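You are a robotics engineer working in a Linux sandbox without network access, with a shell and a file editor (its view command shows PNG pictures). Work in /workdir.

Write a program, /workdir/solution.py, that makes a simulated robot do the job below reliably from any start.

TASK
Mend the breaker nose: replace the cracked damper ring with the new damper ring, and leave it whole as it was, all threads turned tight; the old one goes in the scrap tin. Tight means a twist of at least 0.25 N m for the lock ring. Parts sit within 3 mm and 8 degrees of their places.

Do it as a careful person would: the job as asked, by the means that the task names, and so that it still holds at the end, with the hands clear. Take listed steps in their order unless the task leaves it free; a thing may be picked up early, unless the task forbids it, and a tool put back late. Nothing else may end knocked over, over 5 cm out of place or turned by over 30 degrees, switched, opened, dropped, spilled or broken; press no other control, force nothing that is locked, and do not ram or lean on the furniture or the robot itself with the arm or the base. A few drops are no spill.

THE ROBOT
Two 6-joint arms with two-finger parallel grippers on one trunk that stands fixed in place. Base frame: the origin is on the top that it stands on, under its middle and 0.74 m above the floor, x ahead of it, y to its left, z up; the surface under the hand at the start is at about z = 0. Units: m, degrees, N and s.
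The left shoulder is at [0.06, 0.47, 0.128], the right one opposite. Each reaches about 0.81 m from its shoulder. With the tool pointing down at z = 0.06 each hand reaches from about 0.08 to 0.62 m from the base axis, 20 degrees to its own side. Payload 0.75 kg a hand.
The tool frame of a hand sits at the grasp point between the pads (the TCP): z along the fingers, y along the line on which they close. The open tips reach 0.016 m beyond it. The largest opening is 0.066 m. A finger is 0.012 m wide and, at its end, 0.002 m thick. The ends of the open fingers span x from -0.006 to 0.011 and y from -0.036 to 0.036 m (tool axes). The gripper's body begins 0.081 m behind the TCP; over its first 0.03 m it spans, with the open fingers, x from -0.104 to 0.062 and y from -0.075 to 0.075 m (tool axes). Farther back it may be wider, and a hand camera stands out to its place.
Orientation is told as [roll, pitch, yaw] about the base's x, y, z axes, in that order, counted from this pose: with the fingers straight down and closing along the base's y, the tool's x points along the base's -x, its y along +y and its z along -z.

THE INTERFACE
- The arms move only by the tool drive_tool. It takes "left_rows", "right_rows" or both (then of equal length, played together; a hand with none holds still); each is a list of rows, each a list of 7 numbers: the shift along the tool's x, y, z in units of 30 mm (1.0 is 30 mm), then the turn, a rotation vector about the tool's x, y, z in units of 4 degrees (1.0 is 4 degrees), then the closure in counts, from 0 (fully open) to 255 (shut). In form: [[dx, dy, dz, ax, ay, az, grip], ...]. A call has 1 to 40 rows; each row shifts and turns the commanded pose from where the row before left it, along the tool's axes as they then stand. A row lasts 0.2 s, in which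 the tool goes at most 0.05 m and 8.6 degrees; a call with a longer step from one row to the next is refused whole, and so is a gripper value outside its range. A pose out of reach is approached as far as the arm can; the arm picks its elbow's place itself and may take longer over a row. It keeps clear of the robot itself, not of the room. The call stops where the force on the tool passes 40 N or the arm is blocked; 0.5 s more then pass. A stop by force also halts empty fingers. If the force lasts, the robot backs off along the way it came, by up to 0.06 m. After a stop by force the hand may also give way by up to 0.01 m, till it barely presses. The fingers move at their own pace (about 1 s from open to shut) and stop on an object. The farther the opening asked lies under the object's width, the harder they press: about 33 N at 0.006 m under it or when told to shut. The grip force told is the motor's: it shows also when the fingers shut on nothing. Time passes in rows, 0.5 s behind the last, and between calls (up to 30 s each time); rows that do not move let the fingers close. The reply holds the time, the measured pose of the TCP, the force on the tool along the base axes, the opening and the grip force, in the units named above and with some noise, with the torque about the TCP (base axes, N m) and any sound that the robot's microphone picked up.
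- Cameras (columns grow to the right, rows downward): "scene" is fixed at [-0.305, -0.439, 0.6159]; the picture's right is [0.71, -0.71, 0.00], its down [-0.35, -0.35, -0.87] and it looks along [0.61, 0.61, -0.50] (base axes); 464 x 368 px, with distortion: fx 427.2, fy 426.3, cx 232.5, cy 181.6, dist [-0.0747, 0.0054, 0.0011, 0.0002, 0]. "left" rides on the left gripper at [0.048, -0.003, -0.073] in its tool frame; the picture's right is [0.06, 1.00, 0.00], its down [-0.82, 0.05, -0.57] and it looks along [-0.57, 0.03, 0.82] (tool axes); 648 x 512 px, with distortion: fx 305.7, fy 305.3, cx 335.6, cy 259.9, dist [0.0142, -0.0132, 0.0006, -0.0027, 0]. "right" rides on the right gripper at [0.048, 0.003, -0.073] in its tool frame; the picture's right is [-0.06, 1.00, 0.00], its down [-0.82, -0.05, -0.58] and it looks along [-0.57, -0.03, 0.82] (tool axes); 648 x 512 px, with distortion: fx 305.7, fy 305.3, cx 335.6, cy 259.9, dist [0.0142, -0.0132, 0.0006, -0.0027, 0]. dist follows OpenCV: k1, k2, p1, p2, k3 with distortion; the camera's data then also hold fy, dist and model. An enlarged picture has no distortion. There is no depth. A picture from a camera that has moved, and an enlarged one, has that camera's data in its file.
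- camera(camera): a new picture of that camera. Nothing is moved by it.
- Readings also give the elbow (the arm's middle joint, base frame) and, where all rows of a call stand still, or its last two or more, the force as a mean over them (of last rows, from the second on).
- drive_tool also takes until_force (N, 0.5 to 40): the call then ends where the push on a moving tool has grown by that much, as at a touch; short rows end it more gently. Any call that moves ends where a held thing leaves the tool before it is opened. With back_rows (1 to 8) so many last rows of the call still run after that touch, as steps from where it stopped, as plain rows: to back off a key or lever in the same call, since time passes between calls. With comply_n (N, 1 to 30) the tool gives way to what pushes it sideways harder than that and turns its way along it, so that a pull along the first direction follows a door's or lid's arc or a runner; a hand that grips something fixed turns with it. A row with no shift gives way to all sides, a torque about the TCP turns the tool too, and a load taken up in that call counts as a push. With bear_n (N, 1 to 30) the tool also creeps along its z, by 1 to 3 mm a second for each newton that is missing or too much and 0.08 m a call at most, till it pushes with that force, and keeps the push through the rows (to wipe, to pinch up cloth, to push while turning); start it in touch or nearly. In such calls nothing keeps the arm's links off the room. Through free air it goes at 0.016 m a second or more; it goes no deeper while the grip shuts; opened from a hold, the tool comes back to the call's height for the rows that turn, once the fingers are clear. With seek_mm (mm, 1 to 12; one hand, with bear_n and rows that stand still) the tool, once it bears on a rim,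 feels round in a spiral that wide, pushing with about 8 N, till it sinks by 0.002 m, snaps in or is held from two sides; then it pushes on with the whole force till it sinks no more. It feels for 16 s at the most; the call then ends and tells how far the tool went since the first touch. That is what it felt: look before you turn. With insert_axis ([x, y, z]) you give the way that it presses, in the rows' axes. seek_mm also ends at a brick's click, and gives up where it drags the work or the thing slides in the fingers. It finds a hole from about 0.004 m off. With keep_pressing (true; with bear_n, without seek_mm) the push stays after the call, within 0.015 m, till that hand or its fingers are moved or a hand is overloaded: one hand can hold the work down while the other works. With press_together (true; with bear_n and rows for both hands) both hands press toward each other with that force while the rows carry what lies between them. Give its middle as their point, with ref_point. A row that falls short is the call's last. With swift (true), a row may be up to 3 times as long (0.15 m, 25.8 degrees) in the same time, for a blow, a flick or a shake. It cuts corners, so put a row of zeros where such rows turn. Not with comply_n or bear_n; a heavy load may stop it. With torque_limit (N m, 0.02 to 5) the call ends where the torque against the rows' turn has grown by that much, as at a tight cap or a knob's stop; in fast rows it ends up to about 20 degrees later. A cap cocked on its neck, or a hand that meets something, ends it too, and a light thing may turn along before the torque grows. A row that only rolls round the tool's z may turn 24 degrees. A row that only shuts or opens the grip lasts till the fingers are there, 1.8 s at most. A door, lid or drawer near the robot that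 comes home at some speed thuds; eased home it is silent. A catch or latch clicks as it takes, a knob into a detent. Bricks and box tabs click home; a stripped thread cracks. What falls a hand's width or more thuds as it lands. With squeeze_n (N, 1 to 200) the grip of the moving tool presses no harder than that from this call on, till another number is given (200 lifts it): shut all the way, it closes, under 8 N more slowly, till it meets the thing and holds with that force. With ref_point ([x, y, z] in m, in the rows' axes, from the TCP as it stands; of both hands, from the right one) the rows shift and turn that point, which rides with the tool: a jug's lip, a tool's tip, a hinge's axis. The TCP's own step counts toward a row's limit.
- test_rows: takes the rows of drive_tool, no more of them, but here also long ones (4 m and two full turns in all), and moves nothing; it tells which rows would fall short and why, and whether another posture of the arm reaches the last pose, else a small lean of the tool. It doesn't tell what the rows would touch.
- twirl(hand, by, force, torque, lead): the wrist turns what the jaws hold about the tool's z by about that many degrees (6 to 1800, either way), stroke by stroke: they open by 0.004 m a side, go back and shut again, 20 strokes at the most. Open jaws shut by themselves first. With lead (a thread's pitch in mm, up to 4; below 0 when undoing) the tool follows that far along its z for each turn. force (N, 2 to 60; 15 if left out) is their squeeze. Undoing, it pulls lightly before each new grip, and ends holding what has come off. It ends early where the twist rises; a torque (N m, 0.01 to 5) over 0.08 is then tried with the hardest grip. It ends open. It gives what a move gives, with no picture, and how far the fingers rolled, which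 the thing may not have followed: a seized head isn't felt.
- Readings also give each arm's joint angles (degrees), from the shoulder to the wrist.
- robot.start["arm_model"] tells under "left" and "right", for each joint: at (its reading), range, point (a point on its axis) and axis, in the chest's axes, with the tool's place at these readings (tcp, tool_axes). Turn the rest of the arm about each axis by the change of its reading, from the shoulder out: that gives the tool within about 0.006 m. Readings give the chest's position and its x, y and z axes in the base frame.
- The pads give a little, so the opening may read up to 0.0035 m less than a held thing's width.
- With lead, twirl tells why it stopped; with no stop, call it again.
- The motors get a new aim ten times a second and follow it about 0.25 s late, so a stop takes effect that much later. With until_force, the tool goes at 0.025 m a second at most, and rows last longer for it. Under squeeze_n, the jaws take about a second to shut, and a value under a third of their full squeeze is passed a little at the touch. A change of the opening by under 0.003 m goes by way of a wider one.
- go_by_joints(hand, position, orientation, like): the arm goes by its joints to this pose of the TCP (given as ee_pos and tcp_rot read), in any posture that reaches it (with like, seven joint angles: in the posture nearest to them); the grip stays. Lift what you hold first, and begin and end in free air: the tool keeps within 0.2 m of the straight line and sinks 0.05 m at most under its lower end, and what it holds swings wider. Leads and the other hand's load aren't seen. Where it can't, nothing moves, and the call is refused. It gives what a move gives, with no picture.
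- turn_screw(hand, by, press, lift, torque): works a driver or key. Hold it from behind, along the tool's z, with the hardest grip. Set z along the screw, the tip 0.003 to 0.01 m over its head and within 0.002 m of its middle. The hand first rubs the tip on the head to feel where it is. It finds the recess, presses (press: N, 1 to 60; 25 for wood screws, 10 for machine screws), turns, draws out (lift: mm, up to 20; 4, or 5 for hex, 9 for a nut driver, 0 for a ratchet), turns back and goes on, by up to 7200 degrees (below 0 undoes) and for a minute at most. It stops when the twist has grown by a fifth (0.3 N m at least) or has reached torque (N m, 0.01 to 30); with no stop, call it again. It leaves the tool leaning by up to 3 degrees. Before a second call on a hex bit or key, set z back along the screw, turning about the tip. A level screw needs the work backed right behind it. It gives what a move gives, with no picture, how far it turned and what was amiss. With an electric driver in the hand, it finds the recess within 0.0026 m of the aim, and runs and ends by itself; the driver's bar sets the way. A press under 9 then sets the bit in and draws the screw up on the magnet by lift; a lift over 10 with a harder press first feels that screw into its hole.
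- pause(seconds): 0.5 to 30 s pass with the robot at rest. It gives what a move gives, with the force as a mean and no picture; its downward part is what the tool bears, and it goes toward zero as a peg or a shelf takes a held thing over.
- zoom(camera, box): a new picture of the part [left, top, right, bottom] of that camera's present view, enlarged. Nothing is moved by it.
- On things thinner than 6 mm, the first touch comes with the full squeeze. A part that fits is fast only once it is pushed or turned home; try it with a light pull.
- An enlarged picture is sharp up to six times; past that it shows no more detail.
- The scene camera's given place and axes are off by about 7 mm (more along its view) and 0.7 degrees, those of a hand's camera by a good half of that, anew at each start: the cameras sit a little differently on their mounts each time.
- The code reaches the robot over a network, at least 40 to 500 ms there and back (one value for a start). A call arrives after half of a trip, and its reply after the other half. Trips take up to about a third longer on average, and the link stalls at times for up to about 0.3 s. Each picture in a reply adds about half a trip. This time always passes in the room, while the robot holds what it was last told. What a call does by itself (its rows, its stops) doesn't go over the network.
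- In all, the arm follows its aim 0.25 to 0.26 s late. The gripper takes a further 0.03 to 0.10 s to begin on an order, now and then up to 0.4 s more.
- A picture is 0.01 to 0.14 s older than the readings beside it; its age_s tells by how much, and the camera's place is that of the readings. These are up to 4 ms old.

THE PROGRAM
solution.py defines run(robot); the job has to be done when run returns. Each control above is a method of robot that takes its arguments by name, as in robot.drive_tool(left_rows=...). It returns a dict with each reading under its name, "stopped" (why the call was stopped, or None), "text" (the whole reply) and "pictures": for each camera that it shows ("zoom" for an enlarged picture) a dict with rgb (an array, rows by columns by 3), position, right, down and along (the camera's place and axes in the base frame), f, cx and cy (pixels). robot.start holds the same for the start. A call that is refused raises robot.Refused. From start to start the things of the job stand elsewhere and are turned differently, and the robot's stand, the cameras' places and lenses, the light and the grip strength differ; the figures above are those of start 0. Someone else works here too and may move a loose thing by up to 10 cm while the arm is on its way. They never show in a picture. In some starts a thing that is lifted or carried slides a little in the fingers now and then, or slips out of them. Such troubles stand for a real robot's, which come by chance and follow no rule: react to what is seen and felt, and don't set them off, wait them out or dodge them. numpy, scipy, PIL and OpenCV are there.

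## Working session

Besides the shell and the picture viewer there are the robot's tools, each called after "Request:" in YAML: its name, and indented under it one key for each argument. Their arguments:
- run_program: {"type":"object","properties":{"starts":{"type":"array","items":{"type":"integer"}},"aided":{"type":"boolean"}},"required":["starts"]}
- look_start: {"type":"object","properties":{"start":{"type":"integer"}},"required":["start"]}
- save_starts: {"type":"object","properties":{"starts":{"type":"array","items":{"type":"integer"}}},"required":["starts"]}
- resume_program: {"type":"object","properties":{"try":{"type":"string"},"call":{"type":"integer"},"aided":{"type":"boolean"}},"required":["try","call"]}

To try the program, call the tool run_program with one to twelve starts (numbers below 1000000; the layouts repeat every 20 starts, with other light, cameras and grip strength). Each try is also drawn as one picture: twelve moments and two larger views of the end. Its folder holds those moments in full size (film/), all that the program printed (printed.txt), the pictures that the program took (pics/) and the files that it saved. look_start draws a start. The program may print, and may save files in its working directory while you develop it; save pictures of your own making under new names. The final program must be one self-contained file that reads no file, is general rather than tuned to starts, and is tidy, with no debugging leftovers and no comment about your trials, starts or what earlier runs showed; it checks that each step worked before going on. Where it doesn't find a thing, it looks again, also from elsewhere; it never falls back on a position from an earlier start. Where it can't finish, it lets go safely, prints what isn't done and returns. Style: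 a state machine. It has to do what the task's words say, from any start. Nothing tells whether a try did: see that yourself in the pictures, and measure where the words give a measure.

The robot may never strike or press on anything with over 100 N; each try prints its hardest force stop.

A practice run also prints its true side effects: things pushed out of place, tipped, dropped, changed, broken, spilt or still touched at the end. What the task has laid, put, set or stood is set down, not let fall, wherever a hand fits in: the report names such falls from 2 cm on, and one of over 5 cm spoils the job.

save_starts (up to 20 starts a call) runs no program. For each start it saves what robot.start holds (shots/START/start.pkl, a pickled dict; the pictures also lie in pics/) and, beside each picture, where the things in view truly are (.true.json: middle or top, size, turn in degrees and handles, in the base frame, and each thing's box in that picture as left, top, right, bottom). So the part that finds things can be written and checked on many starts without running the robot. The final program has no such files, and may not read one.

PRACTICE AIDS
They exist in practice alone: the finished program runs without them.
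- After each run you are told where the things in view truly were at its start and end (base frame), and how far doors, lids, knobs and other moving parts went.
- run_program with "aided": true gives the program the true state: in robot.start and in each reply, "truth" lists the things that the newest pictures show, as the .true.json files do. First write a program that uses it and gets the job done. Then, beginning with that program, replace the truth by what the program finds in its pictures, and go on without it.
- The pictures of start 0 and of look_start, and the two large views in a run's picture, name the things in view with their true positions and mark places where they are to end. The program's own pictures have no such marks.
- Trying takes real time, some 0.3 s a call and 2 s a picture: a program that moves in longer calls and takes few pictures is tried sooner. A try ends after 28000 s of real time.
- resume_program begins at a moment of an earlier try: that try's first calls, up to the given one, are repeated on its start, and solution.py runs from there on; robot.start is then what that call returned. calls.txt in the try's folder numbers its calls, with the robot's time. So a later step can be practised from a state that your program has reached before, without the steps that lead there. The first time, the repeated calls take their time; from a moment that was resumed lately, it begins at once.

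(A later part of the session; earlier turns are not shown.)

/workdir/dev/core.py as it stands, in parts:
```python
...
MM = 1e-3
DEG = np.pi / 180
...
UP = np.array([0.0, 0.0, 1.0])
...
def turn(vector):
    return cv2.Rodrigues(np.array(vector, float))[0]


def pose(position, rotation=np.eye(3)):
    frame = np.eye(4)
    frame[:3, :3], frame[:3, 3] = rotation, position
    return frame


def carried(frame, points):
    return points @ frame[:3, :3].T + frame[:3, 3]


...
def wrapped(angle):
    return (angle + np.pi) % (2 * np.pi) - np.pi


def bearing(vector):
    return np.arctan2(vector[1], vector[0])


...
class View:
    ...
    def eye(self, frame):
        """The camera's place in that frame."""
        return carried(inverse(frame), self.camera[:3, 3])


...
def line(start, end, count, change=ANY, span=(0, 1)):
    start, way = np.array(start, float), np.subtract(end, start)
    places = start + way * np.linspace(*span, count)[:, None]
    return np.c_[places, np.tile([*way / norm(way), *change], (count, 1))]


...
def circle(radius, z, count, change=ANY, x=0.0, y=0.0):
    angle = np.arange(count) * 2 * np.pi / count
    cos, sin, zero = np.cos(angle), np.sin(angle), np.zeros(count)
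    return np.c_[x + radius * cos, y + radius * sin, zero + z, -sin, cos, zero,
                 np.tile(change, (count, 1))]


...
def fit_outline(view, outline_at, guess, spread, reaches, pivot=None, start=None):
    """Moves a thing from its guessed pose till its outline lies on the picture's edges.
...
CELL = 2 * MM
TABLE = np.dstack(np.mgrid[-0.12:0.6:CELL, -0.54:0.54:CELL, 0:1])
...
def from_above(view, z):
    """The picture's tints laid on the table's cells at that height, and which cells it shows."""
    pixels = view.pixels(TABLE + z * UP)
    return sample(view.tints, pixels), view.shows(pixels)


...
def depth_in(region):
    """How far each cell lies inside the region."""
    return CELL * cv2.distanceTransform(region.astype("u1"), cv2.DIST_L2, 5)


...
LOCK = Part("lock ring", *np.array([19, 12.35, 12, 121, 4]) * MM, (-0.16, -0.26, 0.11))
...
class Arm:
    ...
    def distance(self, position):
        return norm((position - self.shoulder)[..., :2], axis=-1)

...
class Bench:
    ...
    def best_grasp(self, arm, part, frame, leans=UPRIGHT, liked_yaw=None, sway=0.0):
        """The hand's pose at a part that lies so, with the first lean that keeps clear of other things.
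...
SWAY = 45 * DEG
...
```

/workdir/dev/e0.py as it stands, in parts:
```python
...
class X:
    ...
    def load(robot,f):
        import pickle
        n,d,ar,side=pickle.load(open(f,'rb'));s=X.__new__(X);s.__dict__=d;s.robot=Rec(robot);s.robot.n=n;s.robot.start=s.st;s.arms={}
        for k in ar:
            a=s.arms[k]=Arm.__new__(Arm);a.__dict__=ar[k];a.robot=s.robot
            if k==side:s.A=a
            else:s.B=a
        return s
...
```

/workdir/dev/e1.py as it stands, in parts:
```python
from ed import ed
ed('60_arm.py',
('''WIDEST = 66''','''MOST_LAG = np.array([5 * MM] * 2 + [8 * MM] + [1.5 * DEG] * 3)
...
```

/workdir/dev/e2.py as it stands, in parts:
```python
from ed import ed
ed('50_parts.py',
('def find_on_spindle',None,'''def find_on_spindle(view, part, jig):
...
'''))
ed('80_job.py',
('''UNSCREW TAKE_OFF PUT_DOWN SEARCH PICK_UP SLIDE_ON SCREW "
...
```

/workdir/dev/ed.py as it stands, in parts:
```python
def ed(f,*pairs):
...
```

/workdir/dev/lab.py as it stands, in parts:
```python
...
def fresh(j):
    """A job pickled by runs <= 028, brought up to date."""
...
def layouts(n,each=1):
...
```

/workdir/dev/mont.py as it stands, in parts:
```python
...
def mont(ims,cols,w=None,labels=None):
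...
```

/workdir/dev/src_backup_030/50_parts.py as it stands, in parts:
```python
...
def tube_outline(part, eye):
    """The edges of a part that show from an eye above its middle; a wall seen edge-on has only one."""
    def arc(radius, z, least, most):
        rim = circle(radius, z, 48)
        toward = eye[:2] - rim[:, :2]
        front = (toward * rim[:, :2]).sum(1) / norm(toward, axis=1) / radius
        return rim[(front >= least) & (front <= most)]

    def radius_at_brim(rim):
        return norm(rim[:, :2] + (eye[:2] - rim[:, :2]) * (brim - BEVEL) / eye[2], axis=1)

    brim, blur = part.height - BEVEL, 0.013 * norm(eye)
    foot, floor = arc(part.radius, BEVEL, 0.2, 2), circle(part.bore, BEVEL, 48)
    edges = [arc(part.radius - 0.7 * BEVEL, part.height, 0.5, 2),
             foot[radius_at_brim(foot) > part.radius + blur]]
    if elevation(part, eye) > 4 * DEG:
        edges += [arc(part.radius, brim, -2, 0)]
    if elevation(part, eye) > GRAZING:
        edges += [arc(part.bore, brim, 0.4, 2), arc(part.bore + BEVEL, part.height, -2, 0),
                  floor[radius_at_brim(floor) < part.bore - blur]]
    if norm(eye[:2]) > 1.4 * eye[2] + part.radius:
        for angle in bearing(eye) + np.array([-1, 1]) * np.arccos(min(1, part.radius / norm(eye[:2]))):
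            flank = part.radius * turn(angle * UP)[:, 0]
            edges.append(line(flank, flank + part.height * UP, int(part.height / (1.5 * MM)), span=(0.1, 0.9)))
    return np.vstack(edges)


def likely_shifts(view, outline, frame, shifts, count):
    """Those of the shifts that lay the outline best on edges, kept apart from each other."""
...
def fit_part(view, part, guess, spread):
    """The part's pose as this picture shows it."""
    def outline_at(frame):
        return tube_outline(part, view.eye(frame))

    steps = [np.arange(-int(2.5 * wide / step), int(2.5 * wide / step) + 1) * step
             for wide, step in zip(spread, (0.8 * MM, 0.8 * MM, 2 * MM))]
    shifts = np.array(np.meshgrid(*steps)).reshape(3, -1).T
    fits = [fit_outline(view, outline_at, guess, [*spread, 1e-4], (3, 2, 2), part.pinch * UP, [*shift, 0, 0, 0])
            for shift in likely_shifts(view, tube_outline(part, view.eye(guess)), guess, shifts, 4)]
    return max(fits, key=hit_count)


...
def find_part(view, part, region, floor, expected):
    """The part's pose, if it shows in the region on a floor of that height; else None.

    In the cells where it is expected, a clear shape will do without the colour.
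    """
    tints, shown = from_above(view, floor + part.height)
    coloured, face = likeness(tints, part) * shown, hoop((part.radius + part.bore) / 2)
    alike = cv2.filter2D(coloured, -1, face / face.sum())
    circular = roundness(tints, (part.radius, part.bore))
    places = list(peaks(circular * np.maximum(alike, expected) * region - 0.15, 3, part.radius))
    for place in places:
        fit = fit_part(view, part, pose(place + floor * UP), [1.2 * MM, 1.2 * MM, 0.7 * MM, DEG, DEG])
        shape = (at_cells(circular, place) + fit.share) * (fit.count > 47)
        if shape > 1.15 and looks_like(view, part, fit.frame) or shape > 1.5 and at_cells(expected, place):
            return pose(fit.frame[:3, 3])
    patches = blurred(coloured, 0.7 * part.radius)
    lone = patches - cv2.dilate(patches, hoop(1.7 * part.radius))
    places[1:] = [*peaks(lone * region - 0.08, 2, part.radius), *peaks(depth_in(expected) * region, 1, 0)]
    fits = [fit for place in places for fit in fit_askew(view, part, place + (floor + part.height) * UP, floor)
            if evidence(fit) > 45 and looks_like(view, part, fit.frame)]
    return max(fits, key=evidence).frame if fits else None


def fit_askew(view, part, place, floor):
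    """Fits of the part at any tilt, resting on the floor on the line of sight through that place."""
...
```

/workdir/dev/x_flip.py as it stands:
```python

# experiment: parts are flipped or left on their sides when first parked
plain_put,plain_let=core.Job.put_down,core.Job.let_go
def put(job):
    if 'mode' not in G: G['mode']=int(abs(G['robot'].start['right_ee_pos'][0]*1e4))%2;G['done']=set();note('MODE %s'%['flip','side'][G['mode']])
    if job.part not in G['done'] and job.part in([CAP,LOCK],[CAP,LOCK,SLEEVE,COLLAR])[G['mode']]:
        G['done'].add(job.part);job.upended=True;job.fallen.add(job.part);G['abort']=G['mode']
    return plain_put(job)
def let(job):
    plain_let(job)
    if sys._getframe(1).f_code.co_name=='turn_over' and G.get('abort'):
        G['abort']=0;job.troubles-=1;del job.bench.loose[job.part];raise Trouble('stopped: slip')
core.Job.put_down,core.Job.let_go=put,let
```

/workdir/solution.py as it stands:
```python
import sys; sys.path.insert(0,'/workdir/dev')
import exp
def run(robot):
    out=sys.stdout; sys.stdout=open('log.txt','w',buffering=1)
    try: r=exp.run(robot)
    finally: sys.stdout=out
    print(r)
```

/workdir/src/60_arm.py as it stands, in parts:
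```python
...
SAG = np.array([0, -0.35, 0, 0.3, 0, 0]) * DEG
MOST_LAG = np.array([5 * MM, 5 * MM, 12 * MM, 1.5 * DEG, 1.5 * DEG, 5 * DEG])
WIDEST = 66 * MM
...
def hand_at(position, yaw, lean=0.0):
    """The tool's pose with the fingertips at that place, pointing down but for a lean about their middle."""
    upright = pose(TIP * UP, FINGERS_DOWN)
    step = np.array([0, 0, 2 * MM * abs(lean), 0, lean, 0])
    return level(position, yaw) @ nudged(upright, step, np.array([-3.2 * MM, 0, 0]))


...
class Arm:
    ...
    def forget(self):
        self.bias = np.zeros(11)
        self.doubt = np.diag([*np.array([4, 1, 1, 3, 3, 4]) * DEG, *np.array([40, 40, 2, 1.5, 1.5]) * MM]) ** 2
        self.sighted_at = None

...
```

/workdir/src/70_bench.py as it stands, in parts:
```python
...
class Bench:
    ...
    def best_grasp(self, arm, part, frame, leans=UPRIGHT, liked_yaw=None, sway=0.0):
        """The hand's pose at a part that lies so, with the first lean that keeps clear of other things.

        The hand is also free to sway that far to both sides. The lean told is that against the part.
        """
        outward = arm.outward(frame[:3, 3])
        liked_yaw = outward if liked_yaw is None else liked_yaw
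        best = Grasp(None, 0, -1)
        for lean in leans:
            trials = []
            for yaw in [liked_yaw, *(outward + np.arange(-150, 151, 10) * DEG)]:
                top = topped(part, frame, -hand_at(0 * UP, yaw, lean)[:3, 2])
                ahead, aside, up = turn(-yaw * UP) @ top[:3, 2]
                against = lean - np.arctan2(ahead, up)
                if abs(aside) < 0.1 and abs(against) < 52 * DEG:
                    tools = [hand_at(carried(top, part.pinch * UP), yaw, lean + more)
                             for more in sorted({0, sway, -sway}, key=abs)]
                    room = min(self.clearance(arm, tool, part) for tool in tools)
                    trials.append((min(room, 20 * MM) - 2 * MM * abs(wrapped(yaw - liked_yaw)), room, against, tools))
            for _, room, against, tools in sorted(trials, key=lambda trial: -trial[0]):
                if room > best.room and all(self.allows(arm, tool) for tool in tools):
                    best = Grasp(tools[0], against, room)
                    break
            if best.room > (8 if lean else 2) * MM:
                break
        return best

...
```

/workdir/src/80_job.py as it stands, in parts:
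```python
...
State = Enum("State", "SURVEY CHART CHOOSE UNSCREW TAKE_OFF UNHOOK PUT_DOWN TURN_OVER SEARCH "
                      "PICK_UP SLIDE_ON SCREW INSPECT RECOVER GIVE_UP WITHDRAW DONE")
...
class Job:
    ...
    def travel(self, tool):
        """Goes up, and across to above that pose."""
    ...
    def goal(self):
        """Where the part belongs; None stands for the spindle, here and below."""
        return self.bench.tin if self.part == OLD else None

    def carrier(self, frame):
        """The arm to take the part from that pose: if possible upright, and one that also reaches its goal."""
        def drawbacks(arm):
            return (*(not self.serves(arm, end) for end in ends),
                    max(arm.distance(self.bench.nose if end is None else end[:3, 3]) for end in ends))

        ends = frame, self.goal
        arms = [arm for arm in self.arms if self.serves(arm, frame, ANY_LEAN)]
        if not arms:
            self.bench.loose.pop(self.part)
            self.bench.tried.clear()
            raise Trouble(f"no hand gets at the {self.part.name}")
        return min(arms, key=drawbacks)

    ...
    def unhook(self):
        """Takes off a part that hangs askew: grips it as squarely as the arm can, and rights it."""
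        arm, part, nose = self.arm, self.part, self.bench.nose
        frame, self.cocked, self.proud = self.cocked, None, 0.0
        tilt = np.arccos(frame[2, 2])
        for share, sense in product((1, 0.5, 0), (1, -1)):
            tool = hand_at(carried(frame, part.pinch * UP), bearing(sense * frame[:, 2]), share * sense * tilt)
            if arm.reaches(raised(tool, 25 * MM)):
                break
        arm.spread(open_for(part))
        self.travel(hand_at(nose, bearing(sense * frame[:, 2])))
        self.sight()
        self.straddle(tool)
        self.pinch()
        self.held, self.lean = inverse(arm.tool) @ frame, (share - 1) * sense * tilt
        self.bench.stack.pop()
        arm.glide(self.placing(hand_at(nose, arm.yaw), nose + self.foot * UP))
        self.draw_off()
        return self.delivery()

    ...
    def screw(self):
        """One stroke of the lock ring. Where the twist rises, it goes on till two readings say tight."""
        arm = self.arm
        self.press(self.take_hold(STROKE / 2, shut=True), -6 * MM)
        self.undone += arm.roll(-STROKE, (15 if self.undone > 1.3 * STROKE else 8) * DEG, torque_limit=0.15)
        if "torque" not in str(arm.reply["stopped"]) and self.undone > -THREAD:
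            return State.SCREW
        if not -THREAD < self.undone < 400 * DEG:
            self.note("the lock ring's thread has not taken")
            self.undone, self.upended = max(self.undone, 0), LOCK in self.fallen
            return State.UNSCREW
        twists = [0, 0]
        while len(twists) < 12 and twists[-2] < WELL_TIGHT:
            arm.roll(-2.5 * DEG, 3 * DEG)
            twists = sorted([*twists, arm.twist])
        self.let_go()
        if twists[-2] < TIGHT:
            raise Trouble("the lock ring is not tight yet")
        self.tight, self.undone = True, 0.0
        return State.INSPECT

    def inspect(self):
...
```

```bash
cd /workdir/dev; python3 - <<'E'
from ed import ed
ed('50_parts.py',("""            flank = part.radius * turn(angle * UP)[:, 0]
            edges.append(line(flank, flank + part.height * UP, int(part.height / (1.5 * MM)), span=(0.1, 0.9)))
""","""            flank, count = part.radius * turn(angle * UP)[:, 0], int(part.height / (1.5 * MM))
            edges.append(line(flank, flank + part.height * UP, count, span=(0.1, 0.9)))
"""),("""    fits = [fit_outline(view, outline_at, guess, [*spread, 1e-4], (3, 2, 2), part.pinch * UP, [*shift, 0, 0, 0])
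            for shift in likely_shifts(view, tube_outline(part, view.eye(guess)), guess, shifts, 4)]
""","""    pivot = part.pinch * UP
    fits = [fit_outline(view, outline_at, guess, [*spread, 1e-4], (3, 2, 2), pivot, [*shift, 0, 0, 0])
            for shift in likely_shifts(view, outline_at(guess), guess, shifts, 4)]
"""),("""    fits = [fit for place in places for fit in fit_askew(view, part, place + (floor + part.height) * UP, floor)
""","""    fits = [fit for place in places for fit in fit_askew(view, part, place + top * UP, floor)
"""),("""    tints, shown = from_above(view, floor + part.height)
""","""    top = floor + part.height
    tints, shown = from_above(view, top)
"""))
ed('60_arm.py',("""        self.doubt = np.diag([*np.array([4, 1, 1, 3, 3, 4]) * DEG, *np.array([40, 40, 2, 1.5, 1.5]) * MM]) ** 2
""","""        self.doubt = np.diag(BIAS_SPREAD) ** 2
"""),("MOST_LAG =","BIAS_SPREAD = np.r_[np.array([4, 1, 1, 3, 3, 4]) * DEG, np.array([40, 40, 2, 1.5, 1.5]) * MM]\nMOST_LAG ="))
ed('70_bench.py',("""                    trials.append((min(room, 20 * MM) - 2 * MM * abs(wrapped(yaw - liked_yaw)), room, against, tools))
""","""                    merit = min(room, 20 * MM) - 2 * MM * abs(wrapped(yaw - liked_yaw))
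                    trials.append((merit, room, against, tools))
"""))
ed('80_job.py',("The arm to take the part from that pose: if possible upright, and one that also reaches its goal.","The arm to take the part from that pose: at best upright, and one that also reaches its goal."),
("""            tool = hand_at(carried(frame, part.pinch * UP), bearing(sense * frame[:, 2]), share * sense * tilt)
""","""            yaw = bearing(sense * frame[:, 2])
            tool = hand_at(carried(frame, part.pinch * UP), yaw, share * sense * tilt)
"""),("self.travel(hand_at(nose, bearing(sense * frame[:, 2])))","self.travel(hand_at(nose, yaw))"))
E
cd ..; python3 dev/build.py final; python3 dev/chk.py solution.py; wc -l solution.py; grep -n "open(\|pickle\|truth\|import " solution.py
```

```text
undefined []
unused ['_', '__init__', 'choose', 'give_up', 'inspect', 'pick_up', 'put_down', 'recover', 'screw', 'search', 'survey', 'take_off', 'turn_over', 'unhook', 'unscrew', 'withdraw']
long []
1709 solution.py
5:from collections import namedtuple
6:from enum import Enum
7:from functools import cache
8:from itertools import product
10:import cv2
11:import numpy as np
12:from scipy.spatial.transform import Rotation
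```

Request:
run_program:
  starts: [201,203,204,206,208,209,211,213,214,215,220,230]

```text
start 201: the program ran to its end; ended at 655 s after 313 calls; force stops 0; side effects: none; picture: runs/032_start201/film.png
truly, at the start (base frame, m): new damper ring middle [0.219, 0.215, 0.007], turned -90.0 degrees; grip sleeve middle [0.235, -0.01, 0.105], turned -90.0 degrees; lock ring middle [0.235, -0.01, 0.127], turned -90.0 degrees; dust cap middle [0.235, -0.01, 0.145], turned -90.0 degrees; cracked damper ring middle [0.235, -0.01, 0.073], turned -90.0 degrees; scrap tin top [0.142, -0.137, 0.004], turned -94.0 degrees; breaker leaflet middle [0.487, 0.076, 0.133], turned -87.0 degrees; scrap tin middle [0.142, -0.137, 0.018], turned -94.0 degrees
truly, at the end (base frame, m): new damper ring middle [0.235, -0.01, 0.073], turned -102.0 degrees; thrust collar middle [0.235, -0.01, 0.084], turned 130.0 degrees; grip sleeve middle [0.235, -0.01, 0.105], turned -100.0 degrees; lock ring middle [0.235, -0.01, 0.127], turned 20.0 degrees; dust cap middle [0.235, -0.01, 0.145], turned -86.0 degrees; cracked damper ring middle [0.14, -0.139, 0.011], turned -163.0 degrees; scrap tin top [0.142, -0.136, 0.004], turned -94.0 degrees; demolition breaker middle [0.489, -0.424, 0.04], turned -90.0 degrees; breaker leaflet middle [0.487, 0.076, 0.133], turned -87.0 degrees; scrap tin middle [0.142, -0.136, 0.018], turned -94.0 degrees

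start 203: the program ran to its end; ended at 641 s after 303 calls; force stops 0; side effects: none; picture: runs/032_start203/film.png
truly, at the start (base frame, m): new damper ring middle [0.32, 0.098, 0.007], turned 147.0 degrees; thrust collar middle [0.235, -0.01, 0.084], turned -90.0 degrees; grip sleeve middle [0.235, -0.01, 0.105], turned -90.0 degrees; lock ring middle [0.235, -0.01, 0.127], turned -90.0 degrees; dust cap middle [0.235, -0.01, 0.145], turned -90.0 degrees; cracked damper ring middle [0.235, -0.01, 0.073], turned -90.0 degrees; scrap tin top [0.227, -0.168, 0.004], turned -110.0 degrees; scrap tin middle [0.227, -0.168, 0.018], turned -110.0 degrees; breaker leaflet middle [0.493, 0.121, 0.133], turned -92.0 degrees; demolition breaker middle [0.489, -0.424, 0.04], turned -90.0 degrees
truly, at the end (base frame, m): new damper ring middle [0.235, -0.01, 0.073], turned 144.0 degrees; thrust collar middle [0.235, -0.01, 0.084], turned 122.0 degrees; grip sleeve middle [0.235, -0.01, 0.105], turned -90.0 degrees; lock ring middle [0.235, -0.01, 0.127], turned 11.0 degrees; dust cap middle [0.235, -0.01, 0.145], turned -87.0 degrees; cracked damper ring middle [0.224, -0.166, 0.011], turned -178.0 degrees; scrap tin top [0.228, -0.168, 0.004], turned -110.0 degrees; demolition breaker middle [0.489, -0.424, 0.04], turned -90.0 degrees; breaker leaflet middle [0.493, 0.121, 0.133], turned -92.0 degrees; scrap tin middle [0.228, -0.168, 0.018], turned -110.0 degrees

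start 204: the program ran to its end; ended at 620 s after 312 calls; force stops 0; side effects: none; picture: runs/032_start204/film.png
truly, at the start (base frame, m): new damper ring middle [0.266, 0.086, 0.007], turned -176.0 degrees; grip sleeve middle [0.235, -0.01, 0.105], turned -90.0 degrees; lock ring middle [0.235, -0.01, 0.127], turned -90.0 degrees; dust cap middle [0.235, -0.01, 0.145], turned -90.0 degrees; cracked damper ring middle [0.235, -0.01, 0.073], turned -90.0 degrees; scrap tin top [0.193, -0.207, 0.004], turned -88.0 degrees; breaker leaflet middle [0.496, 0.092, 0.133], turned -86.0 degrees; scrap tin middle [0.193, -0.207, 0.018], turned -88.0 degrees
truly, at the end (base frame, m): new damper ring middle [0.235, -0.01, 0.073], turned -173.0 degrees; thrust collar middle [0.235, -0.01, 0.084], turned -90.0 degrees; grip sleeve middle [0.235, -0.01, 0.105], turned -80.0 degrees; lock ring middle [0.235, -0.01, 0.127], turned 19.0 degrees; dust cap middle [0.235, -0.01, 0.145], turned -90.0 degrees; cracked damper ring middle [0.193, -0.208, 0.011], turned -156.0 degrees; scrap tin top [0.193, -0.207, 0.004], turned -88.0 degrees; demolition breaker middle [0.489, -0.424, 0.04], turned -90.0 degrees; breaker leaflet middle [0.496, 0.092, 0.133], turned -86.0 degrees; scrap tin middle [0.193, -0.207, 0.018], turned -88.0 degrees

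start 206: the program ran to its end; ended at 631 s after 307 calls; force stops 0; side effects: none; picture: runs/032_start206/film.png
truly, at the start (base frame, m): new damper ring middle [0.211, 0.12, 0.007], turned -54.0 degrees; thrust collar middle [0.285, -0.01, 0.084], turned -90.0 degrees; grip sleeve middle [0.285, -0.01, 0.105], turned -90.0 degrees; lock ring middle [0.285, -0.01, 0.127], turned -90.0 degrees; dust cap middle [0.285, -0.01, 0.145], turned -90.0 degrees; cracked damper ring middle [0.285, -0.01, 0.073], turned -90.0 degrees; scrap tin top [0.198, -0.217, 0.004], turned -79.0 degrees; scrap tin middle [0.198, -0.217, 0.018], turned -79.0 degrees; breaker leaflet middle [0.498, -0.059, 0.133], turned -100.0 degrees; demolition breaker middle [0.539, -0.424, 0.04], turned -90.0 degrees
truly, at the end (base frame, m): new damper ring middle [0.285, -0.01, 0.073], turned -42.0 degrees; thrust collar middle [0.285, -0.01, 0.084], turned -90.0 degrees; grip sleeve middle [0.285, -0.01, 0.105], turned -91.0 degrees; lock ring middle [0.285, -0.01, 0.127], turned 16.0 degrees; dust cap middle [0.285, -0.01, 0.145], turned -179.0 degrees; cracked damper ring middle [0.2, -0.219, 0.011], turned -143.0 degrees; scrap tin top [0.198, -0.217, 0.004], turned -79.0 degrees; demolition breaker middle [0.539, -0.424, 0.04], turned -90.0 degrees; scrap tin middle [0.198, -0.217, 0.018], turned -79.0 degrees; breaker leaflet middle [0.498, -0.059, 0.133], turned -100.0 degrees

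start 208: the program ran to its end; ended at 599 s after 317 calls; force stops 0; side effects: none; picture: runs/032_start208/film.png
truly, at the start (base frame, m): new damper ring middle [0.306, 0.186, 0.007], turned -127.0 degrees; thrust collar middle [0.235, -0.01, 0.084], turned -90.0 degrees; grip sleeve middle [0.235, -0.01, 0.105], turned -90.0 degrees; lock ring middle [0.235, -0.01, 0.127], turned -90.0 degrees; dust cap middle [0.235, -0.01, 0.145], turned -90.0 degrees; cracked damper ring middle [0.235, -0.01, 0.073], turned -90.0 degrees; scrap tin top [0.186, -0.251, 0.004], turned -130.0 degrees; breaker leaflet middle [0.502, 0.02, 0.133], turned -88.0 degrees; scrap tin middle [0.186, -0.251, 0.018], turned -130.0 degrees; demolition breaker middle [0.489, -0.424, 0.04], turned -90.0 degrees
truly, at the end (base frame, m): new damper ring middle [0.235, -0.01, 0.073], turned -149.0 degrees; thrust collar middle [0.235, -0.01, 0.084], turned -85.0 degrees; grip sleeve middle [0.235, -0.01, 0.105], turned -90.0 degrees; lock ring middle [0.235, -0.01, 0.127], turned 22.0 degrees; dust cap middle [0.235, -0.01, 0.145], turned -90.0 degrees; cracked damper ring middle [0.186, -0.249, 0.011], turned -19.0 degrees; scrap tin top [0.186, -0.251, 0.004], turned -130.0 degrees; demolition breaker middle [0.489, -0.424, 0.04], turned -90.0 degrees; scrap tin middle [0.186, -0.251, 0.018], turned -130.0 degrees; breaker leaflet middle [0.502, 0.02, 0.133], turned -88.0 degrees
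Trouble: the right arm was stopped: stopped in row 7 (right hand): the held thing left the tool; the commanded pose is now the measured one

start 209: the program ran to its end; ended at 567 s after 299 calls; force stops 0; side effects: none; picture: runs/032_start209/film.png
truly, at the start (base frame, m): new damper ring middle [0.303, 0.08, 0.007], turned -21.0 degrees; grip sleeve middle [0.235, -0.01, 0.105], turned -90.0 degrees; lock ring middle [0.235, -0.01, 0.127], turned -90.0 degrees; dust cap middle [0.235, -0.01, 0.145], turned -90.0 degrees; cracked damper ring middle [0.235, -0.01, 0.073], turned -90.0 degrees; scrap tin top [0.184, -0.189, 0.004], turned -127.0 degrees; breaker leaflet middle [0.482, 0.139, 0.133], turned -94.0 degrees; scrap tin middle [0.184, -0.189, 0.018], turned -127.0 degrees; demolition breaker middle [0.489, -0.424, 0.04], turned -90.0 degrees
truly, at the end (base frame, m): new damper ring middle [0.235, -0.01, 0.073], turned 7.0 degrees; thrust collar middle [0.235, -0.01, 0.084], turned -89.0 degrees; grip sleeve middle [0.235, -0.01, 0.105], turned -90.0 degrees; lock ring middle [0.235, -0.01, 0.127], turned 21.0 degrees; dust cap middle [0.235, -0.01, 0.145], turned -89.0 degrees; cracked damper ring middle [0.188, -0.187, 0.011], turned -13.0 degrees; scrap tin top [0.184, -0.188, 0.004], turned -127.0 degrees; demolition breaker middle [0.489, -0.424, 0.04], turned -90.0 degrees; breaker leaflet middle [0.482, 0.139, 0.133], turned -94.0 degrees; scrap tin middle [0.184, -0.188, 0.018], turned -127.0 degrees

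start 211: the program ran to its end; ended at 616 s after 310 calls; force stops 0; side effects: none; picture: runs/032_start211/film.png
truly, at the start (base frame, m): thrust collar middle [0.235, -0.01, 0.084], turned -90.0 degrees; grip sleeve middle [0.235, -0.01, 0.105], turned -90.0 degrees; lock ring middle [0.235, -0.01, 0.127], turned -90.0 degrees; dust cap middle [0.235, -0.01, 0.145], turned -90.0 degrees; cracked damper ring middle [0.235, -0.01, 0.073], turned -90.0 degrees; scrap tin top [0.248, -0.245, 0.004], turned -117.0 degrees; scrap tin middle [0.248, -0.245, 0.018], turned -117.0 degrees; breaker leaflet middle [0.507, 0.107, 0.133], turned -88.0 degrees; demolition breaker middle [0.489, -0.424, 0.04], turned -90.0 degrees
truly, at the end (base frame, m): new damper ring middle [0.235, -0.01, 0.073], turned 102.0 degrees; thrust collar middle [0.235, -0.01, 0.084], turned -92.0 degrees; grip sleeve middle [0.235, -0.01, 0.105], turned -90.0 degrees; lock ring middle [0.235, -0.01, 0.127], turned 6.0 degrees; dust cap middle [0.235, -0.01, 0.145], turned -90.0 degrees; cracked damper ring middle [0.246, -0.241, 0.011], turned 171.0 degrees; scrap tin top [0.248, -0.245, 0.004], turned -117.0 degrees; demolition breaker middle [0.489, -0.424, 0.04], turned -90.0 degrees; scrap tin middle [0.248, -0.245, 0.018], turned -117.0 degrees; breaker leaflet middle [0.507, 0.107, 0.133], turned -88.0 degrees
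Trouble: the right arm was stopped: stopped in row 5 (right hand): the held thing left the tool; the commanded pose is now the measured one

start 213: the program ran to its end; ended at 696 s after 326 calls; force stops 0; side effects: none; picture: runs/032_start213/film.png
truly, at the start (base frame, m): new damper ring middle [0.344, 0.128, 0.007], turned -21.0 degrees; grip sleeve middle [0.285, -0.01, 0.105], turned -90.0 degrees; lock ring middle [0.285, -0.01, 0.127], turned -90.0 degrees; dust cap middle [0.285, -0.01, 0.145], turned -90.0 degrees; cracked damper ring middle [0.285, -0.01, 0.073], turned -90.0 degrees; scrap tin top [0.319, -0.171, 0.004], turned -94.0 degrees; scrap tin middle [0.319, -0.171, 0.018], turned -94.0 degrees; breaker leaflet middle [0.541, -0.001, 0.133], turned -85.0 degrees; demolition breaker middle [0.539, -0.424, 0.04], turned -90.0 degrees
truly, at the end (base frame, m): new damper ring middle [0.285, -0.01, 0.073], turned -36.0 degrees; thrust collar middle [0.285, -0.01, 0.084], turned -90.0 degrees; grip sleeve middle [0.285, -0.01, 0.105], turned 40.0 degrees; lock ring middle [0.285, -0.01, 0.127], turned 26.0 degrees; dust cap middle [0.285, -0.01, 0.145], turned -90.0 degrees; cracked damper ring middle [0.318, -0.17, 0.011], turned -155.0 degrees; scrap tin top [0.319, -0.17, 0.004], turned -94.0 degrees; demolition breaker middle [0.539, -0.424, 0.04], turned -90.0 degrees; scrap tin middle [0.319, -0.17, 0.018], turned -94.0 degrees; breaker leaflet middle [0.541, -0.001, 0.133], turned -85.0 degrees

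start 214: the program ran to its end; ended at 613 s after 311 calls; force stops 0; side effects: none; picture: runs/032_start214/film.png
truly, at the start (base frame, m): new damper ring middle [0.247, -0.048, 0.007], turned -84.0 degrees; grip sleeve middle [0.185, 0.04, 0.105], turned -90.0 degrees; lock ring middle [0.185, 0.04, 0.127], turned -90.0 degrees; dust cap middle [0.185, 0.04, 0.145], turned -90.0 degrees; cracked damper ring middle [0.185, 0.04, 0.073], turned -90.0 degrees; scrap tin top [0.136, -0.202, 0.004], turned -61.0 degrees; scrap tin middle [0.136, -0.202, 0.018], turned -61.0 degrees; demolition breaker middle [0.439, -0.374, 0.04], turned -90.0 degrees; breaker leaflet middle [0.428, 0.077, 0.133], turned -82.0 degrees
truly, at the end (base frame, m): new damper ring middle [0.185, 0.04, 0.073], turned -103.0 degrees; grip sleeve middle [0.185, 0.04, 0.105], turned -90.0 degrees; lock ring middle [0.185, 0.04, 0.127], turned 21.0 degrees; dust cap middle [0.185, 0.04, 0.145], turned -91.0 degrees; cracked damper ring middle [0.136, -0.204, 0.011], turned -133.0 degrees; scrap tin top [0.136, -0.202, 0.004], turned -61.0 degrees; demolition breaker middle [0.439, -0.374, 0.04], turned -90.0 degrees; breaker leaflet middle [0.428, 0.077, 0.133], turned -82.0 degrees; scrap tin middle [0.136, -0.202, 0.018], turned -61.0 degrees

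start 215: the program ran to its end; ended at 686 s after 314 calls; force stops 0; side effects: none; picture: runs/032_start215/film.png
truly, at the start (base frame, m): new damper ring middle [0.147, 0.024, 0.007], turned 61.0 degrees; thrust collar middle [0.235, -0.01, 0.084], turned -90.0 degrees; grip sleeve middle [0.235, -0.01, 0.105], turned -90.0 degrees; lock ring middle [0.235, -0.01, 0.127], turned -90.0 degrees; dust cap middle [0.235, -0.01, 0.145], turned -90.0 degrees; cracked damper ring middle [0.235, -0.01, 0.073], turned -90.0 degrees; scrap tin top [0.275, -0.226, 0.004], turned -90.0 degrees; breaker leaflet middle [0.444, 0.132, 0.133], turned -78.0 degrees; scrap tin middle [0.275, -0.226, 0.018], turned -90.0 degrees; demolition breaker middle [0.489, -0.424, 0.04], turned -90.0 degrees
truly, at the end (base frame, m): new damper ring middle [0.235, -0.01, 0.073], turned -40.0 degrees; thrust collar middle [0.235, -0.01, 0.084], turned -48.0 degrees; grip sleeve middle [0.235, -0.01, 0.105], turned -90.0 degrees; lock ring middle [0.235, -0.01, 0.127], turned 20.0 degrees; dust cap middle [0.235, -0.01, 0.145], turned -125.0 degrees; cracked damper ring middle [0.276, -0.225, 0.011], turned -160.0 degrees; scrap tin top [0.276, -0.225, 0.004], turned -90.0 degrees; demolition breaker middle [0.489, -0.424, 0.04], turned -90.0 degrees; breaker leaflet middle [0.444, 0.132, 0.133], turned -78.0 degrees; scrap tin middle [0.276, -0.225, 0.018], turned -90.0 degrees

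start 220: the program ran to its end; ended at 632 s after 293 calls; force stops 0; side effects: none; picture: runs/032_start220/film.png
truly, at the start (base frame, m): new damper ring middle [0.289, 0.136, 0.007], turned 169.0 degrees; thrust collar middle [0.285, 0.04, 0.084], turned -90.0 degrees; grip sleeve middle [0.285, 0.04, 0.105], turned -90.0 degrees; lock ring middle [0.285, 0.04, 0.127], turned -90.0 degrees; dust cap middle [0.285, 0.04, 0.145], turned -90.0 degrees; cracked damper ring middle [0.285, 0.04, 0.073], turned -90.0 degrees; scrap tin top [0.175, -0.059, 0.004], turned -86.0 degrees; scrap tin middle [0.175, -0.059, 0.018], turned -86.0 degrees; breaker leaflet middle [0.532, 0.169, 0.133], turned -88.0 degrees
truly, at the end (base frame, m): new damper ring middle [0.285, 0.04, 0.073], turned 12.0 degrees; thrust collar middle [0.285, 0.04, 0.084], turned -90.0 degrees; grip sleeve middle [0.285, 0.04, 0.105], turned -90.0 degrees; lock ring middle [0.285, 0.04, 0.127], turned -15.0 degrees; dust cap middle [0.285, 0.04, 0.145], turned -90.0 degrees; cracked damper ring middle [0.174, -0.059, 0.011], turned -25.0 degrees; scrap tin top [0.175, -0.059, 0.004], turned -86.0 degrees; breaker leaflet middle [0.532, 0.169, 0.133], turned -88.0 degrees; demolition breaker middle [0.539, -0.374, 0.04], turned -90.0 degrees

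start 230: the program ran to its end; ended at 759 s after 372 calls; force stops 0; side effects: none; picture: runs/032_start230/film.png
truly, at the start (base frame, m): new damper ring middle [0.326, 0.128, 0.007], turned 85.0 degrees; thrust collar middle [0.335, -0.01, 0.084], turned -90.0 degrees; grip sleeve middle [0.335, -0.01, 0.105], turned -90.0 degrees; lock ring middle [0.335, -0.01, 0.127], turned -90.0 degrees; dust cap middle [0.335, -0.01, 0.145], turned -90.0 degrees; cracked damper ring middle [0.335, -0.01, 0.073], turned -90.0 degrees; scrap tin top [0.445, -0.183, 0.004], turned -61.0 degrees; breaker leaflet middle [0.502, 0.15, 0.133], turned -90.0 degrees; scrap tin middle [0.445, -0.183, 0.018], turned -61.0 degrees; extension bar middle [0.035, 0.29, 0.009], turned -94.0 degrees
truly, at the end (base frame, m): new damper ring middle [0.335, -0.01, 0.073], turned -163.0 degrees; thrust collar middle [0.335, -0.01, 0.084], turned 13.0 degrees; grip sleeve middle [0.335, -0.01, 0.105], turned -90.0 degrees; lock ring middle [0.335, -0.01, 0.127], turned -46.0 degrees; dust cap middle [0.335, -0.01, 0.145], turned -90.0 degrees; cracked damper ring middle [0.444, -0.18, 0.011], turned -122.0 degrees; scrap tin top [0.445, -0.183, 0.004], turned -61.0 degrees; breaker leaflet middle [0.502, 0.15, 0.133], turned -90.0 degrees; scrap tin middle [0.445, -0.183, 0.018], turned -61.0 degrees; demolition breaker middle [0.589, -0.424, 0.04], turned -90.0 degrees
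Trouble: the right arm was stopped: stopped in row 11 (right hand): the held thing left the tool; the commanded pose is now the measured one
```

View /workdir/runs/032_start214/film.png

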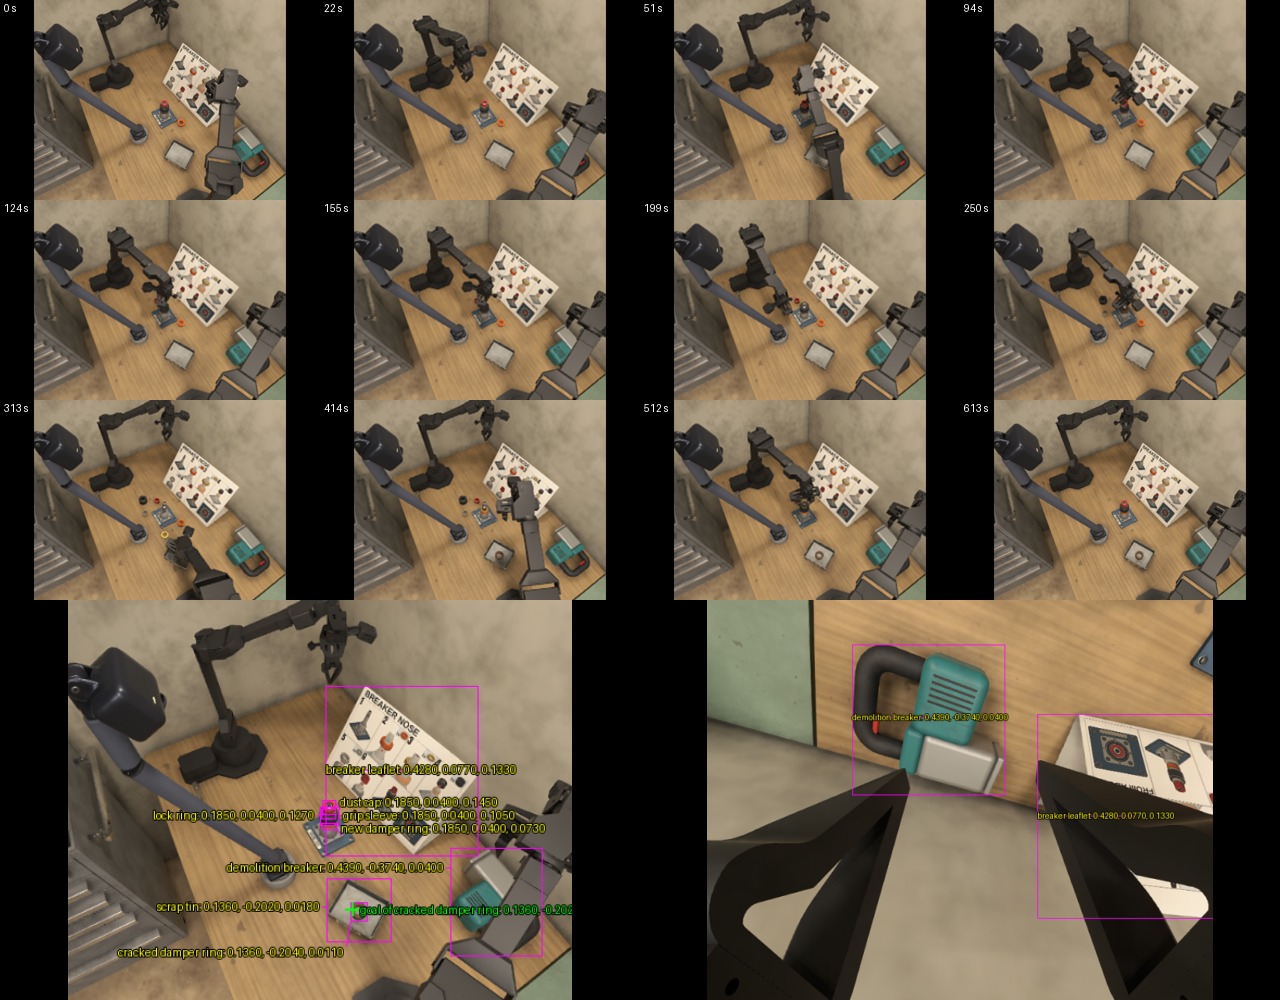

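```bash
cd /workdir; cp solution.py dev/solution_032.py; cp -r src dev/src_backup_032; ls runs/032_start214 runs/032_start214/film; tail -32 runs/032_start214/calls.txt | cut -c1-220; cat runs/032_start230/printed.txt; ls runs/032_start214/pics | tail -8
```

```text
runs/032_start214:
calls.txt
film
film.png
pics
printed.txt
solution.py

runs/032_start214/film:
00_0s.png
01_22s.png
02_51s.png
03_94s.png
04_124s.png
05_155s.png
06_199s.png
07_250s.png
08_313s.png
09_414s.png
10_512s.png
11_613s.png
280 561.3 s drive_tool
281 564.0 s drive_tool
282 564.1 s camera
283 567.9 s drive_tool
284 568.0 s camera
285 570.4 s drive_tool
286 570.5 s camera
287 572.4 s drive_tool
288 573.8 s drive_tool
289 576.3 s drive_tool
290 577.7 s drive_tool
291 579.2 s drive_tool
292 580.7 s drive_tool
293 582.1 s drive_tool
294 583.6 s drive_tool
295 585.0 s drive_tool
296 587.3 s drive_tool
297 590.6 s drive_tool
298 590.7 s camera
299 592.5 s drive_tool
300 594.0 s drive_tool
301 595.5 s drive_tool
302 596.9 s drive_tool
303 598.8 s drive_tool
304 600.6 s drive_tool
305 602.7 s drive_tool
306 604.0 s drive_tool
307 606.0 s drive_tool
308 606.2 s camera
309 607.6 s drive_tool
310 610.1 s drive_tool
311 613.0 s drive_tool
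Trouble: the right arm was stopped: stopped in row 11 (right hand): the held thing left the tool; the commanded pose is now the measured one
327_left.json
327_left.png
330_left.json
330_left.png
342_left.json
342_left.png
353_left.json
353_left.png
```

```bash
cd /workdir/dev; python3 - <<'E'
from ed import ed
ed('80_job.py',("""        self.tight, self.undone = True, 0.0
        return State.INSPECT
""","""        print(f"The lock ring is tight: the wrist reads {twists[-2]:.2f} N m.")
        self.tight, self.undone = True, 0.0
        return State.INSPECT
"""))
E
cd ..; python3 dev/build.py dev/j.py dev/x_flip.py; cat dev/x_slip.py; cat dev/slip.txt
```

```text
# experiment: makes parts slip
PLAN=eval(open('/workdir/dev/slip.txt').read())
plain_drive=core.Arm.drive
def step_of(row): return pose(np.array(row[:3])*.03,turn(np.array(row[3:6])*4*DEG))
def slipping_drive(a,rows,**k):
    job=G['job']
    if 'rng' not in G:
        s=G['robot'].start;G['rng']=np.random.default_rng(int(abs(s['right_force'][0]*1e4+s['right_ee_pos'][0]*1e6))+PLAN['seed']);G['left']=PLAN['most'];G['way']=None
    if job.held is None or a.squeeze<8: G['way']=None;return plain_drive(a,rows,**k)
    if G['way'] is None:
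        table=job.foot<.03
        G['way']=G['rng'].uniform(*PLAN['table' if table else 'spindle'])*MM if G['left'] and G['rng'].random()<PLAN['chance'][int(table)] else 9
    for i,row in enumerate(rows):
        G['way']-=norm(row[:3])*.03
        if G['way']<0:
            T=a.chain.forward(a.aim)[0]
            for r in rows[:i:-1]: T=T@inverse(step_of(r));a.aim=a.chain.solve(T,a.aim)
            G['left']-=1;G['way']=9
            plain_drive(a,rows[:i+1]+[[0.]*6+[max(0,a.closure-30)]]*0+[[0.]*6+[float(np.interp(2*job.part.radius/MM+5,[18.8,35,50,66],[180,120,60,0]))]]*3+a.still(4));k=SHORT[job.part.name];t=G['truth'].get(k,(0,0));note('INJECT %s at %s -> %s %s'%(k,((a.tool@job.held)[:3,3]-job.bench.nose).round(3)/MM,t[0]-G['nose'],t[1]))
            a.reply['stopped']='slip';return False
    return plain_drive(a,rows,**k)
core.Arm.drive=slipping_drive
dict(seed=2,most=4,table=(150,300),spindle=(70,200),chance=(.5,.5))
```

Request:
run_program:
  starts: [156,159,161,163]
  aided: true

```text
start 156: the program ran to its end; ended at 332 s after 122 calls; force stops 0; side effects: none; picture: runs/033_start156/film.png
truly, at the start (base frame, m): new damper ring middle [0.295, 0.205, 0.007], turned -72.0 degrees; grip sleeve middle [0.285, 0.04, 0.105], turned -90.0 degrees; lock ring middle [0.285, 0.04, 0.127], turned -90.0 degrees; dust cap middle [0.285, 0.04, 0.145], turned -90.0 degrees; cracked damper ring middle [0.285, 0.04, 0.073], turned -90.0 degrees; scrap tin top [0.233, -0.143, 0.004], turned -64.0 degrees; breaker leaflet middle [0.491, 0.0, 0.133], turned -87.0 degrees; scrap tin middle [0.233, -0.143, 0.018], turned -64.0 degrees
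truly, at the end (base frame, m): new damper ring middle [0.295, 0.205, 0.007], turned -72.0 degrees; thrust collar middle [0.285, 0.04, 0.085], turned -90.0 degrees; grip sleeve middle [0.285, 0.04, 0.105], turned -90.0 degrees; lock ring middle [0.176, 0.046, 0.006], turned 39.0 degrees; dust cap middle [0.222, 0.134, 0.017], turned -65.0 degrees; cracked damper ring middle [0.285, 0.04, 0.073], turned -90.0 degrees; scrap tin top [0.233, -0.143, 0.004], turned -64.0 degrees; demolition breaker middle [0.539, -0.374, 0.04], turned -90.0 degrees; scrap tin middle [0.233, -0.143, 0.018], turned -64.0 degrees; breaker leaflet middle [0.491, 0.0, 0.133], turned -87.0 degrees
calls 122 t 332 real 798 ['40 MODE side', '110 lock Trouble: there is no free place for the lock ring', '110 lock Trouble: there is no free place for the lock ring']

start 159: the program ran to its end; ended at 1262 s after 586 calls; force stops 0; side effects: none; picture: runs/033_start159/film.png
truly, at the start (base frame, m): new damper ring middle [0.212, -0.129, 0.007], turned -162.0 degrees; grip sleeve middle [0.235, -0.01, 0.105], turned -90.0 degrees; lock ring middle [0.235, -0.01, 0.127], turned -90.0 degrees; dust cap middle [0.235, -0.01, 0.145], turned -90.0 degrees; cracked damper ring middle [0.235, -0.01, 0.073], turned -90.0 degrees; scrap tin top [0.192, -0.255, 0.004], turned -91.0 degrees; demolition breaker middle [0.489, -0.424, 0.04], turned -90.0 degrees; scrap tin middle [0.192, -0.255, 0.018], turned -91.0 degrees; breaker leaflet middle [0.432, 0.112, 0.133], turned -88.0 degrees
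truly, at the end (base frame, m): new damper ring middle [0.235, -0.01, 0.073], turned 126.0 degrees; thrust collar middle [0.235, -0.01, 0.084], turned -107.0 degrees; grip sleeve middle [0.235, -0.01, 0.105], turned 93.0 degrees; lock ring middle [0.235, -0.01, 0.127], turned -126.0 degrees; dust cap middle [0.235, -0.01, 0.145], turned -44.0 degrees; cracked damper ring middle [0.193, -0.253, 0.011], turned -159.0 degrees; scrap tin top [0.192, -0.255, 0.004], turned -91.0 degrees; demolition breaker middle [0.489, -0.424, 0.04], turned -90.0 degrees; breaker leaflet middle [0.432, 0.112, 0.133], turned -88.0 degrees; scrap tin middle [0.192, -0.255, 0.018], turned -91.0 degrees
calls 586 t 1262 real 1090 ['40 MODE flip', "357 lock Trouble: the lock ring's thread has not taken", '529 cap Trouble: the dust cap does not snap on']

start 161: the program ran to its end; ended at 319 s after 120 calls; force stops 0; side effects: none; picture: runs/033_start161/film.png
truly, at the start (base frame, m): new damper ring middle [0.219, 0.215, 0.007], turned -90.0 degrees; thrust collar middle [0.235, -0.01, 0.084], turned -90.0 degrees; grip sleeve middle [0.235, -0.01, 0.105], turned -90.0 degrees; lock ring middle [0.235, -0.01, 0.127], turned -90.0 degrees; dust cap middle [0.235, -0.01, 0.145], turned -90.0 degrees; cracked damper ring middle [0.235, -0.01, 0.073], turned -90.0 degrees; scrap tin top [0.142, -0.137, 0.004], turned -94.0 degrees; breaker leaflet middle [0.487, 0.076, 0.133], turned -87.0 degrees; scrap tin middle [0.142, -0.137, 0.018], turned -94.0 degrees
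truly, at the end (base frame, m): new damper ring middle [0.219, 0.215, 0.007], turned -90.0 degrees; thrust collar middle [0.235, -0.01, 0.085], turned -90.0 degrees; grip sleeve middle [0.235, -0.01, 0.105], turned -90.0 degrees; lock ring middle [0.266, -0.115, 0.006], turned 18.0 degrees; dust cap middle [0.318, -0.178, 0.011], turned -53.0 degrees; cracked damper ring middle [0.235, -0.01, 0.073], turned -90.0 degrees; scrap tin top [0.142, -0.137, 0.004], turned -94.0 degrees; demolition breaker middle [0.489, -0.424, 0.04], turned -90.0 degrees; breaker leaflet middle [0.487, 0.076, 0.133], turned -87.0 degrees; scrap tin middle [0.142, -0.137, 0.018], turned -94.0 degrees
calls 120 t 319 real 761 ['36 MODE flip', '107 lock Trouble: there is no free place for the lock ring', '107 lock Trouble: there is no free place for the lock ring']

start 163: the program ran to its end; ended at 136 s after 50 calls; force stops 0; side effects: none; picture: runs/033_start163/film.png
truly, at the start (base frame, m): new damper ring middle [0.32, 0.099, 0.007], turned 147.0 degrees; grip sleeve middle [0.235, -0.01, 0.105], turned -90.0 degrees; lock ring middle [0.235, -0.01, 0.127], turned -90.0 degrees; dust cap middle [0.235, -0.01, 0.145], turned -90.0 degrees; cracked damper ring middle [0.235, -0.01, 0.073], turned -90.0 degrees; scrap tin top [0.227, -0.168, 0.004], turned -110.0 degrees; breaker leaflet middle [0.493, 0.121, 0.133], turned -92.0 degrees; scrap tin middle [0.227, -0.168, 0.018], turned -110.0 degrees; demolition breaker middle [0.489, -0.424, 0.04], turned -90.0 degrees
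truly, at the end (base frame, m): new damper ring middle [0.32, 0.099, 0.007], turned 147.0 degrees; thrust collar middle [0.235, -0.01, 0.084], turned -90.0 degrees; grip sleeve middle [0.235, -0.01, 0.105], turned -90.0 degrees; lock ring middle [0.235, -0.01, 0.127], turned -90.0 degrees; dust cap middle [0.139, -0.05, 0.011], turned -179.0 degrees; cracked damper ring middle [0.235, -0.01, 0.073], turned -90.0 degrees; scrap tin top [0.227, -0.168, 0.004], turned -110.0 degrees; demolition breaker middle [0.489, -0.424, 0.04], turned -90.0 degrees; breaker leaflet middle [0.493, 0.121, 0.133], turned -92.0 degrees; scrap tin middle [0.227, -0.168, 0.018], turned -110.0 degrees
calls 50 t 136 real 563 ['38 MODE side', '38 cap Trouble: there is no free place for the dust cap', '38 cap Trouble: there is no free place for the dust cap']
```

```bash
cd /workdir/dev; python3 - <<'E'
import pickle
s=pickle.load(open('/workdir/shots/0/start.pkl','rb'));print(s['arm_model']['right']['range'])
E
cat > t39.py <<'E'
from lab import *
import core,os
S=[]
for k,rn,j in layouts(36,1):
    for f in sorted(glob.glob('/workdir/runs/%s/state_*.pkl'%rn)):
        n,jj,st,*_=pickle.load(open(f,'rb'))
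        if st=='SLIDE_ON' and jj.part==LOCK: S.append((k,rn,fresh(jj)));break
pickle.dump(S,open('lockstates.pkl','wb'));print([k for k,_,_ in S])
ims=[];lb=[]
for k,rn,j in S[:6]:
    b=j.bench;a=j.arm
    im=np.zeros((*b.wood.shape,3),'u1');im[b.from_tall>0]=70;im[b.known]=130;im[b.wood]=(90,150,200);im[b.from_tall<=0,2]=120
    t=time.time();ok=(depth_in(b.wood)>29*MM)&(a.distance(TABLE)<.56)&(a.distance(TABLE)>.2)
    for p in TABLE[::18,::18][ok[::18,::18]]:
        g=b.best_grasp(a,LOCK,pose(p),[0.],sway=SWAY);i=((p-TABLE[0,0])/CELL).round().astype(int)
        cv2.circle(im,(i[1],i[0]),5,(0,255,0) if g.room>6*MM else (255,0,0) if g.room>-.5 else (0,0,0),-1)
    print(k,time.time()-t);ims.append(im);lb.append('%d %s'%(k,a.side))
cv2.imwrite('m1.png',mont(ims,3,500,lb))
E
python3 t39.py
```

```text
[[-175.0, 175.0], [-104.0, 70.0], [0.0, 0.0], [2.0, 178.0], [-175.0, 175.0], [-105.0, 126.0], [-175.0, 175.0]]
[0, 1, 3, 4, 5, 6, 7, 8, 9, 10, 14, 15, 16, 19]
0 19.361091375350952
1 16.41972804069519
3 18.393178462982178
4 16.600506067276
5 18.150490045547485
6 15.343419075012207
```

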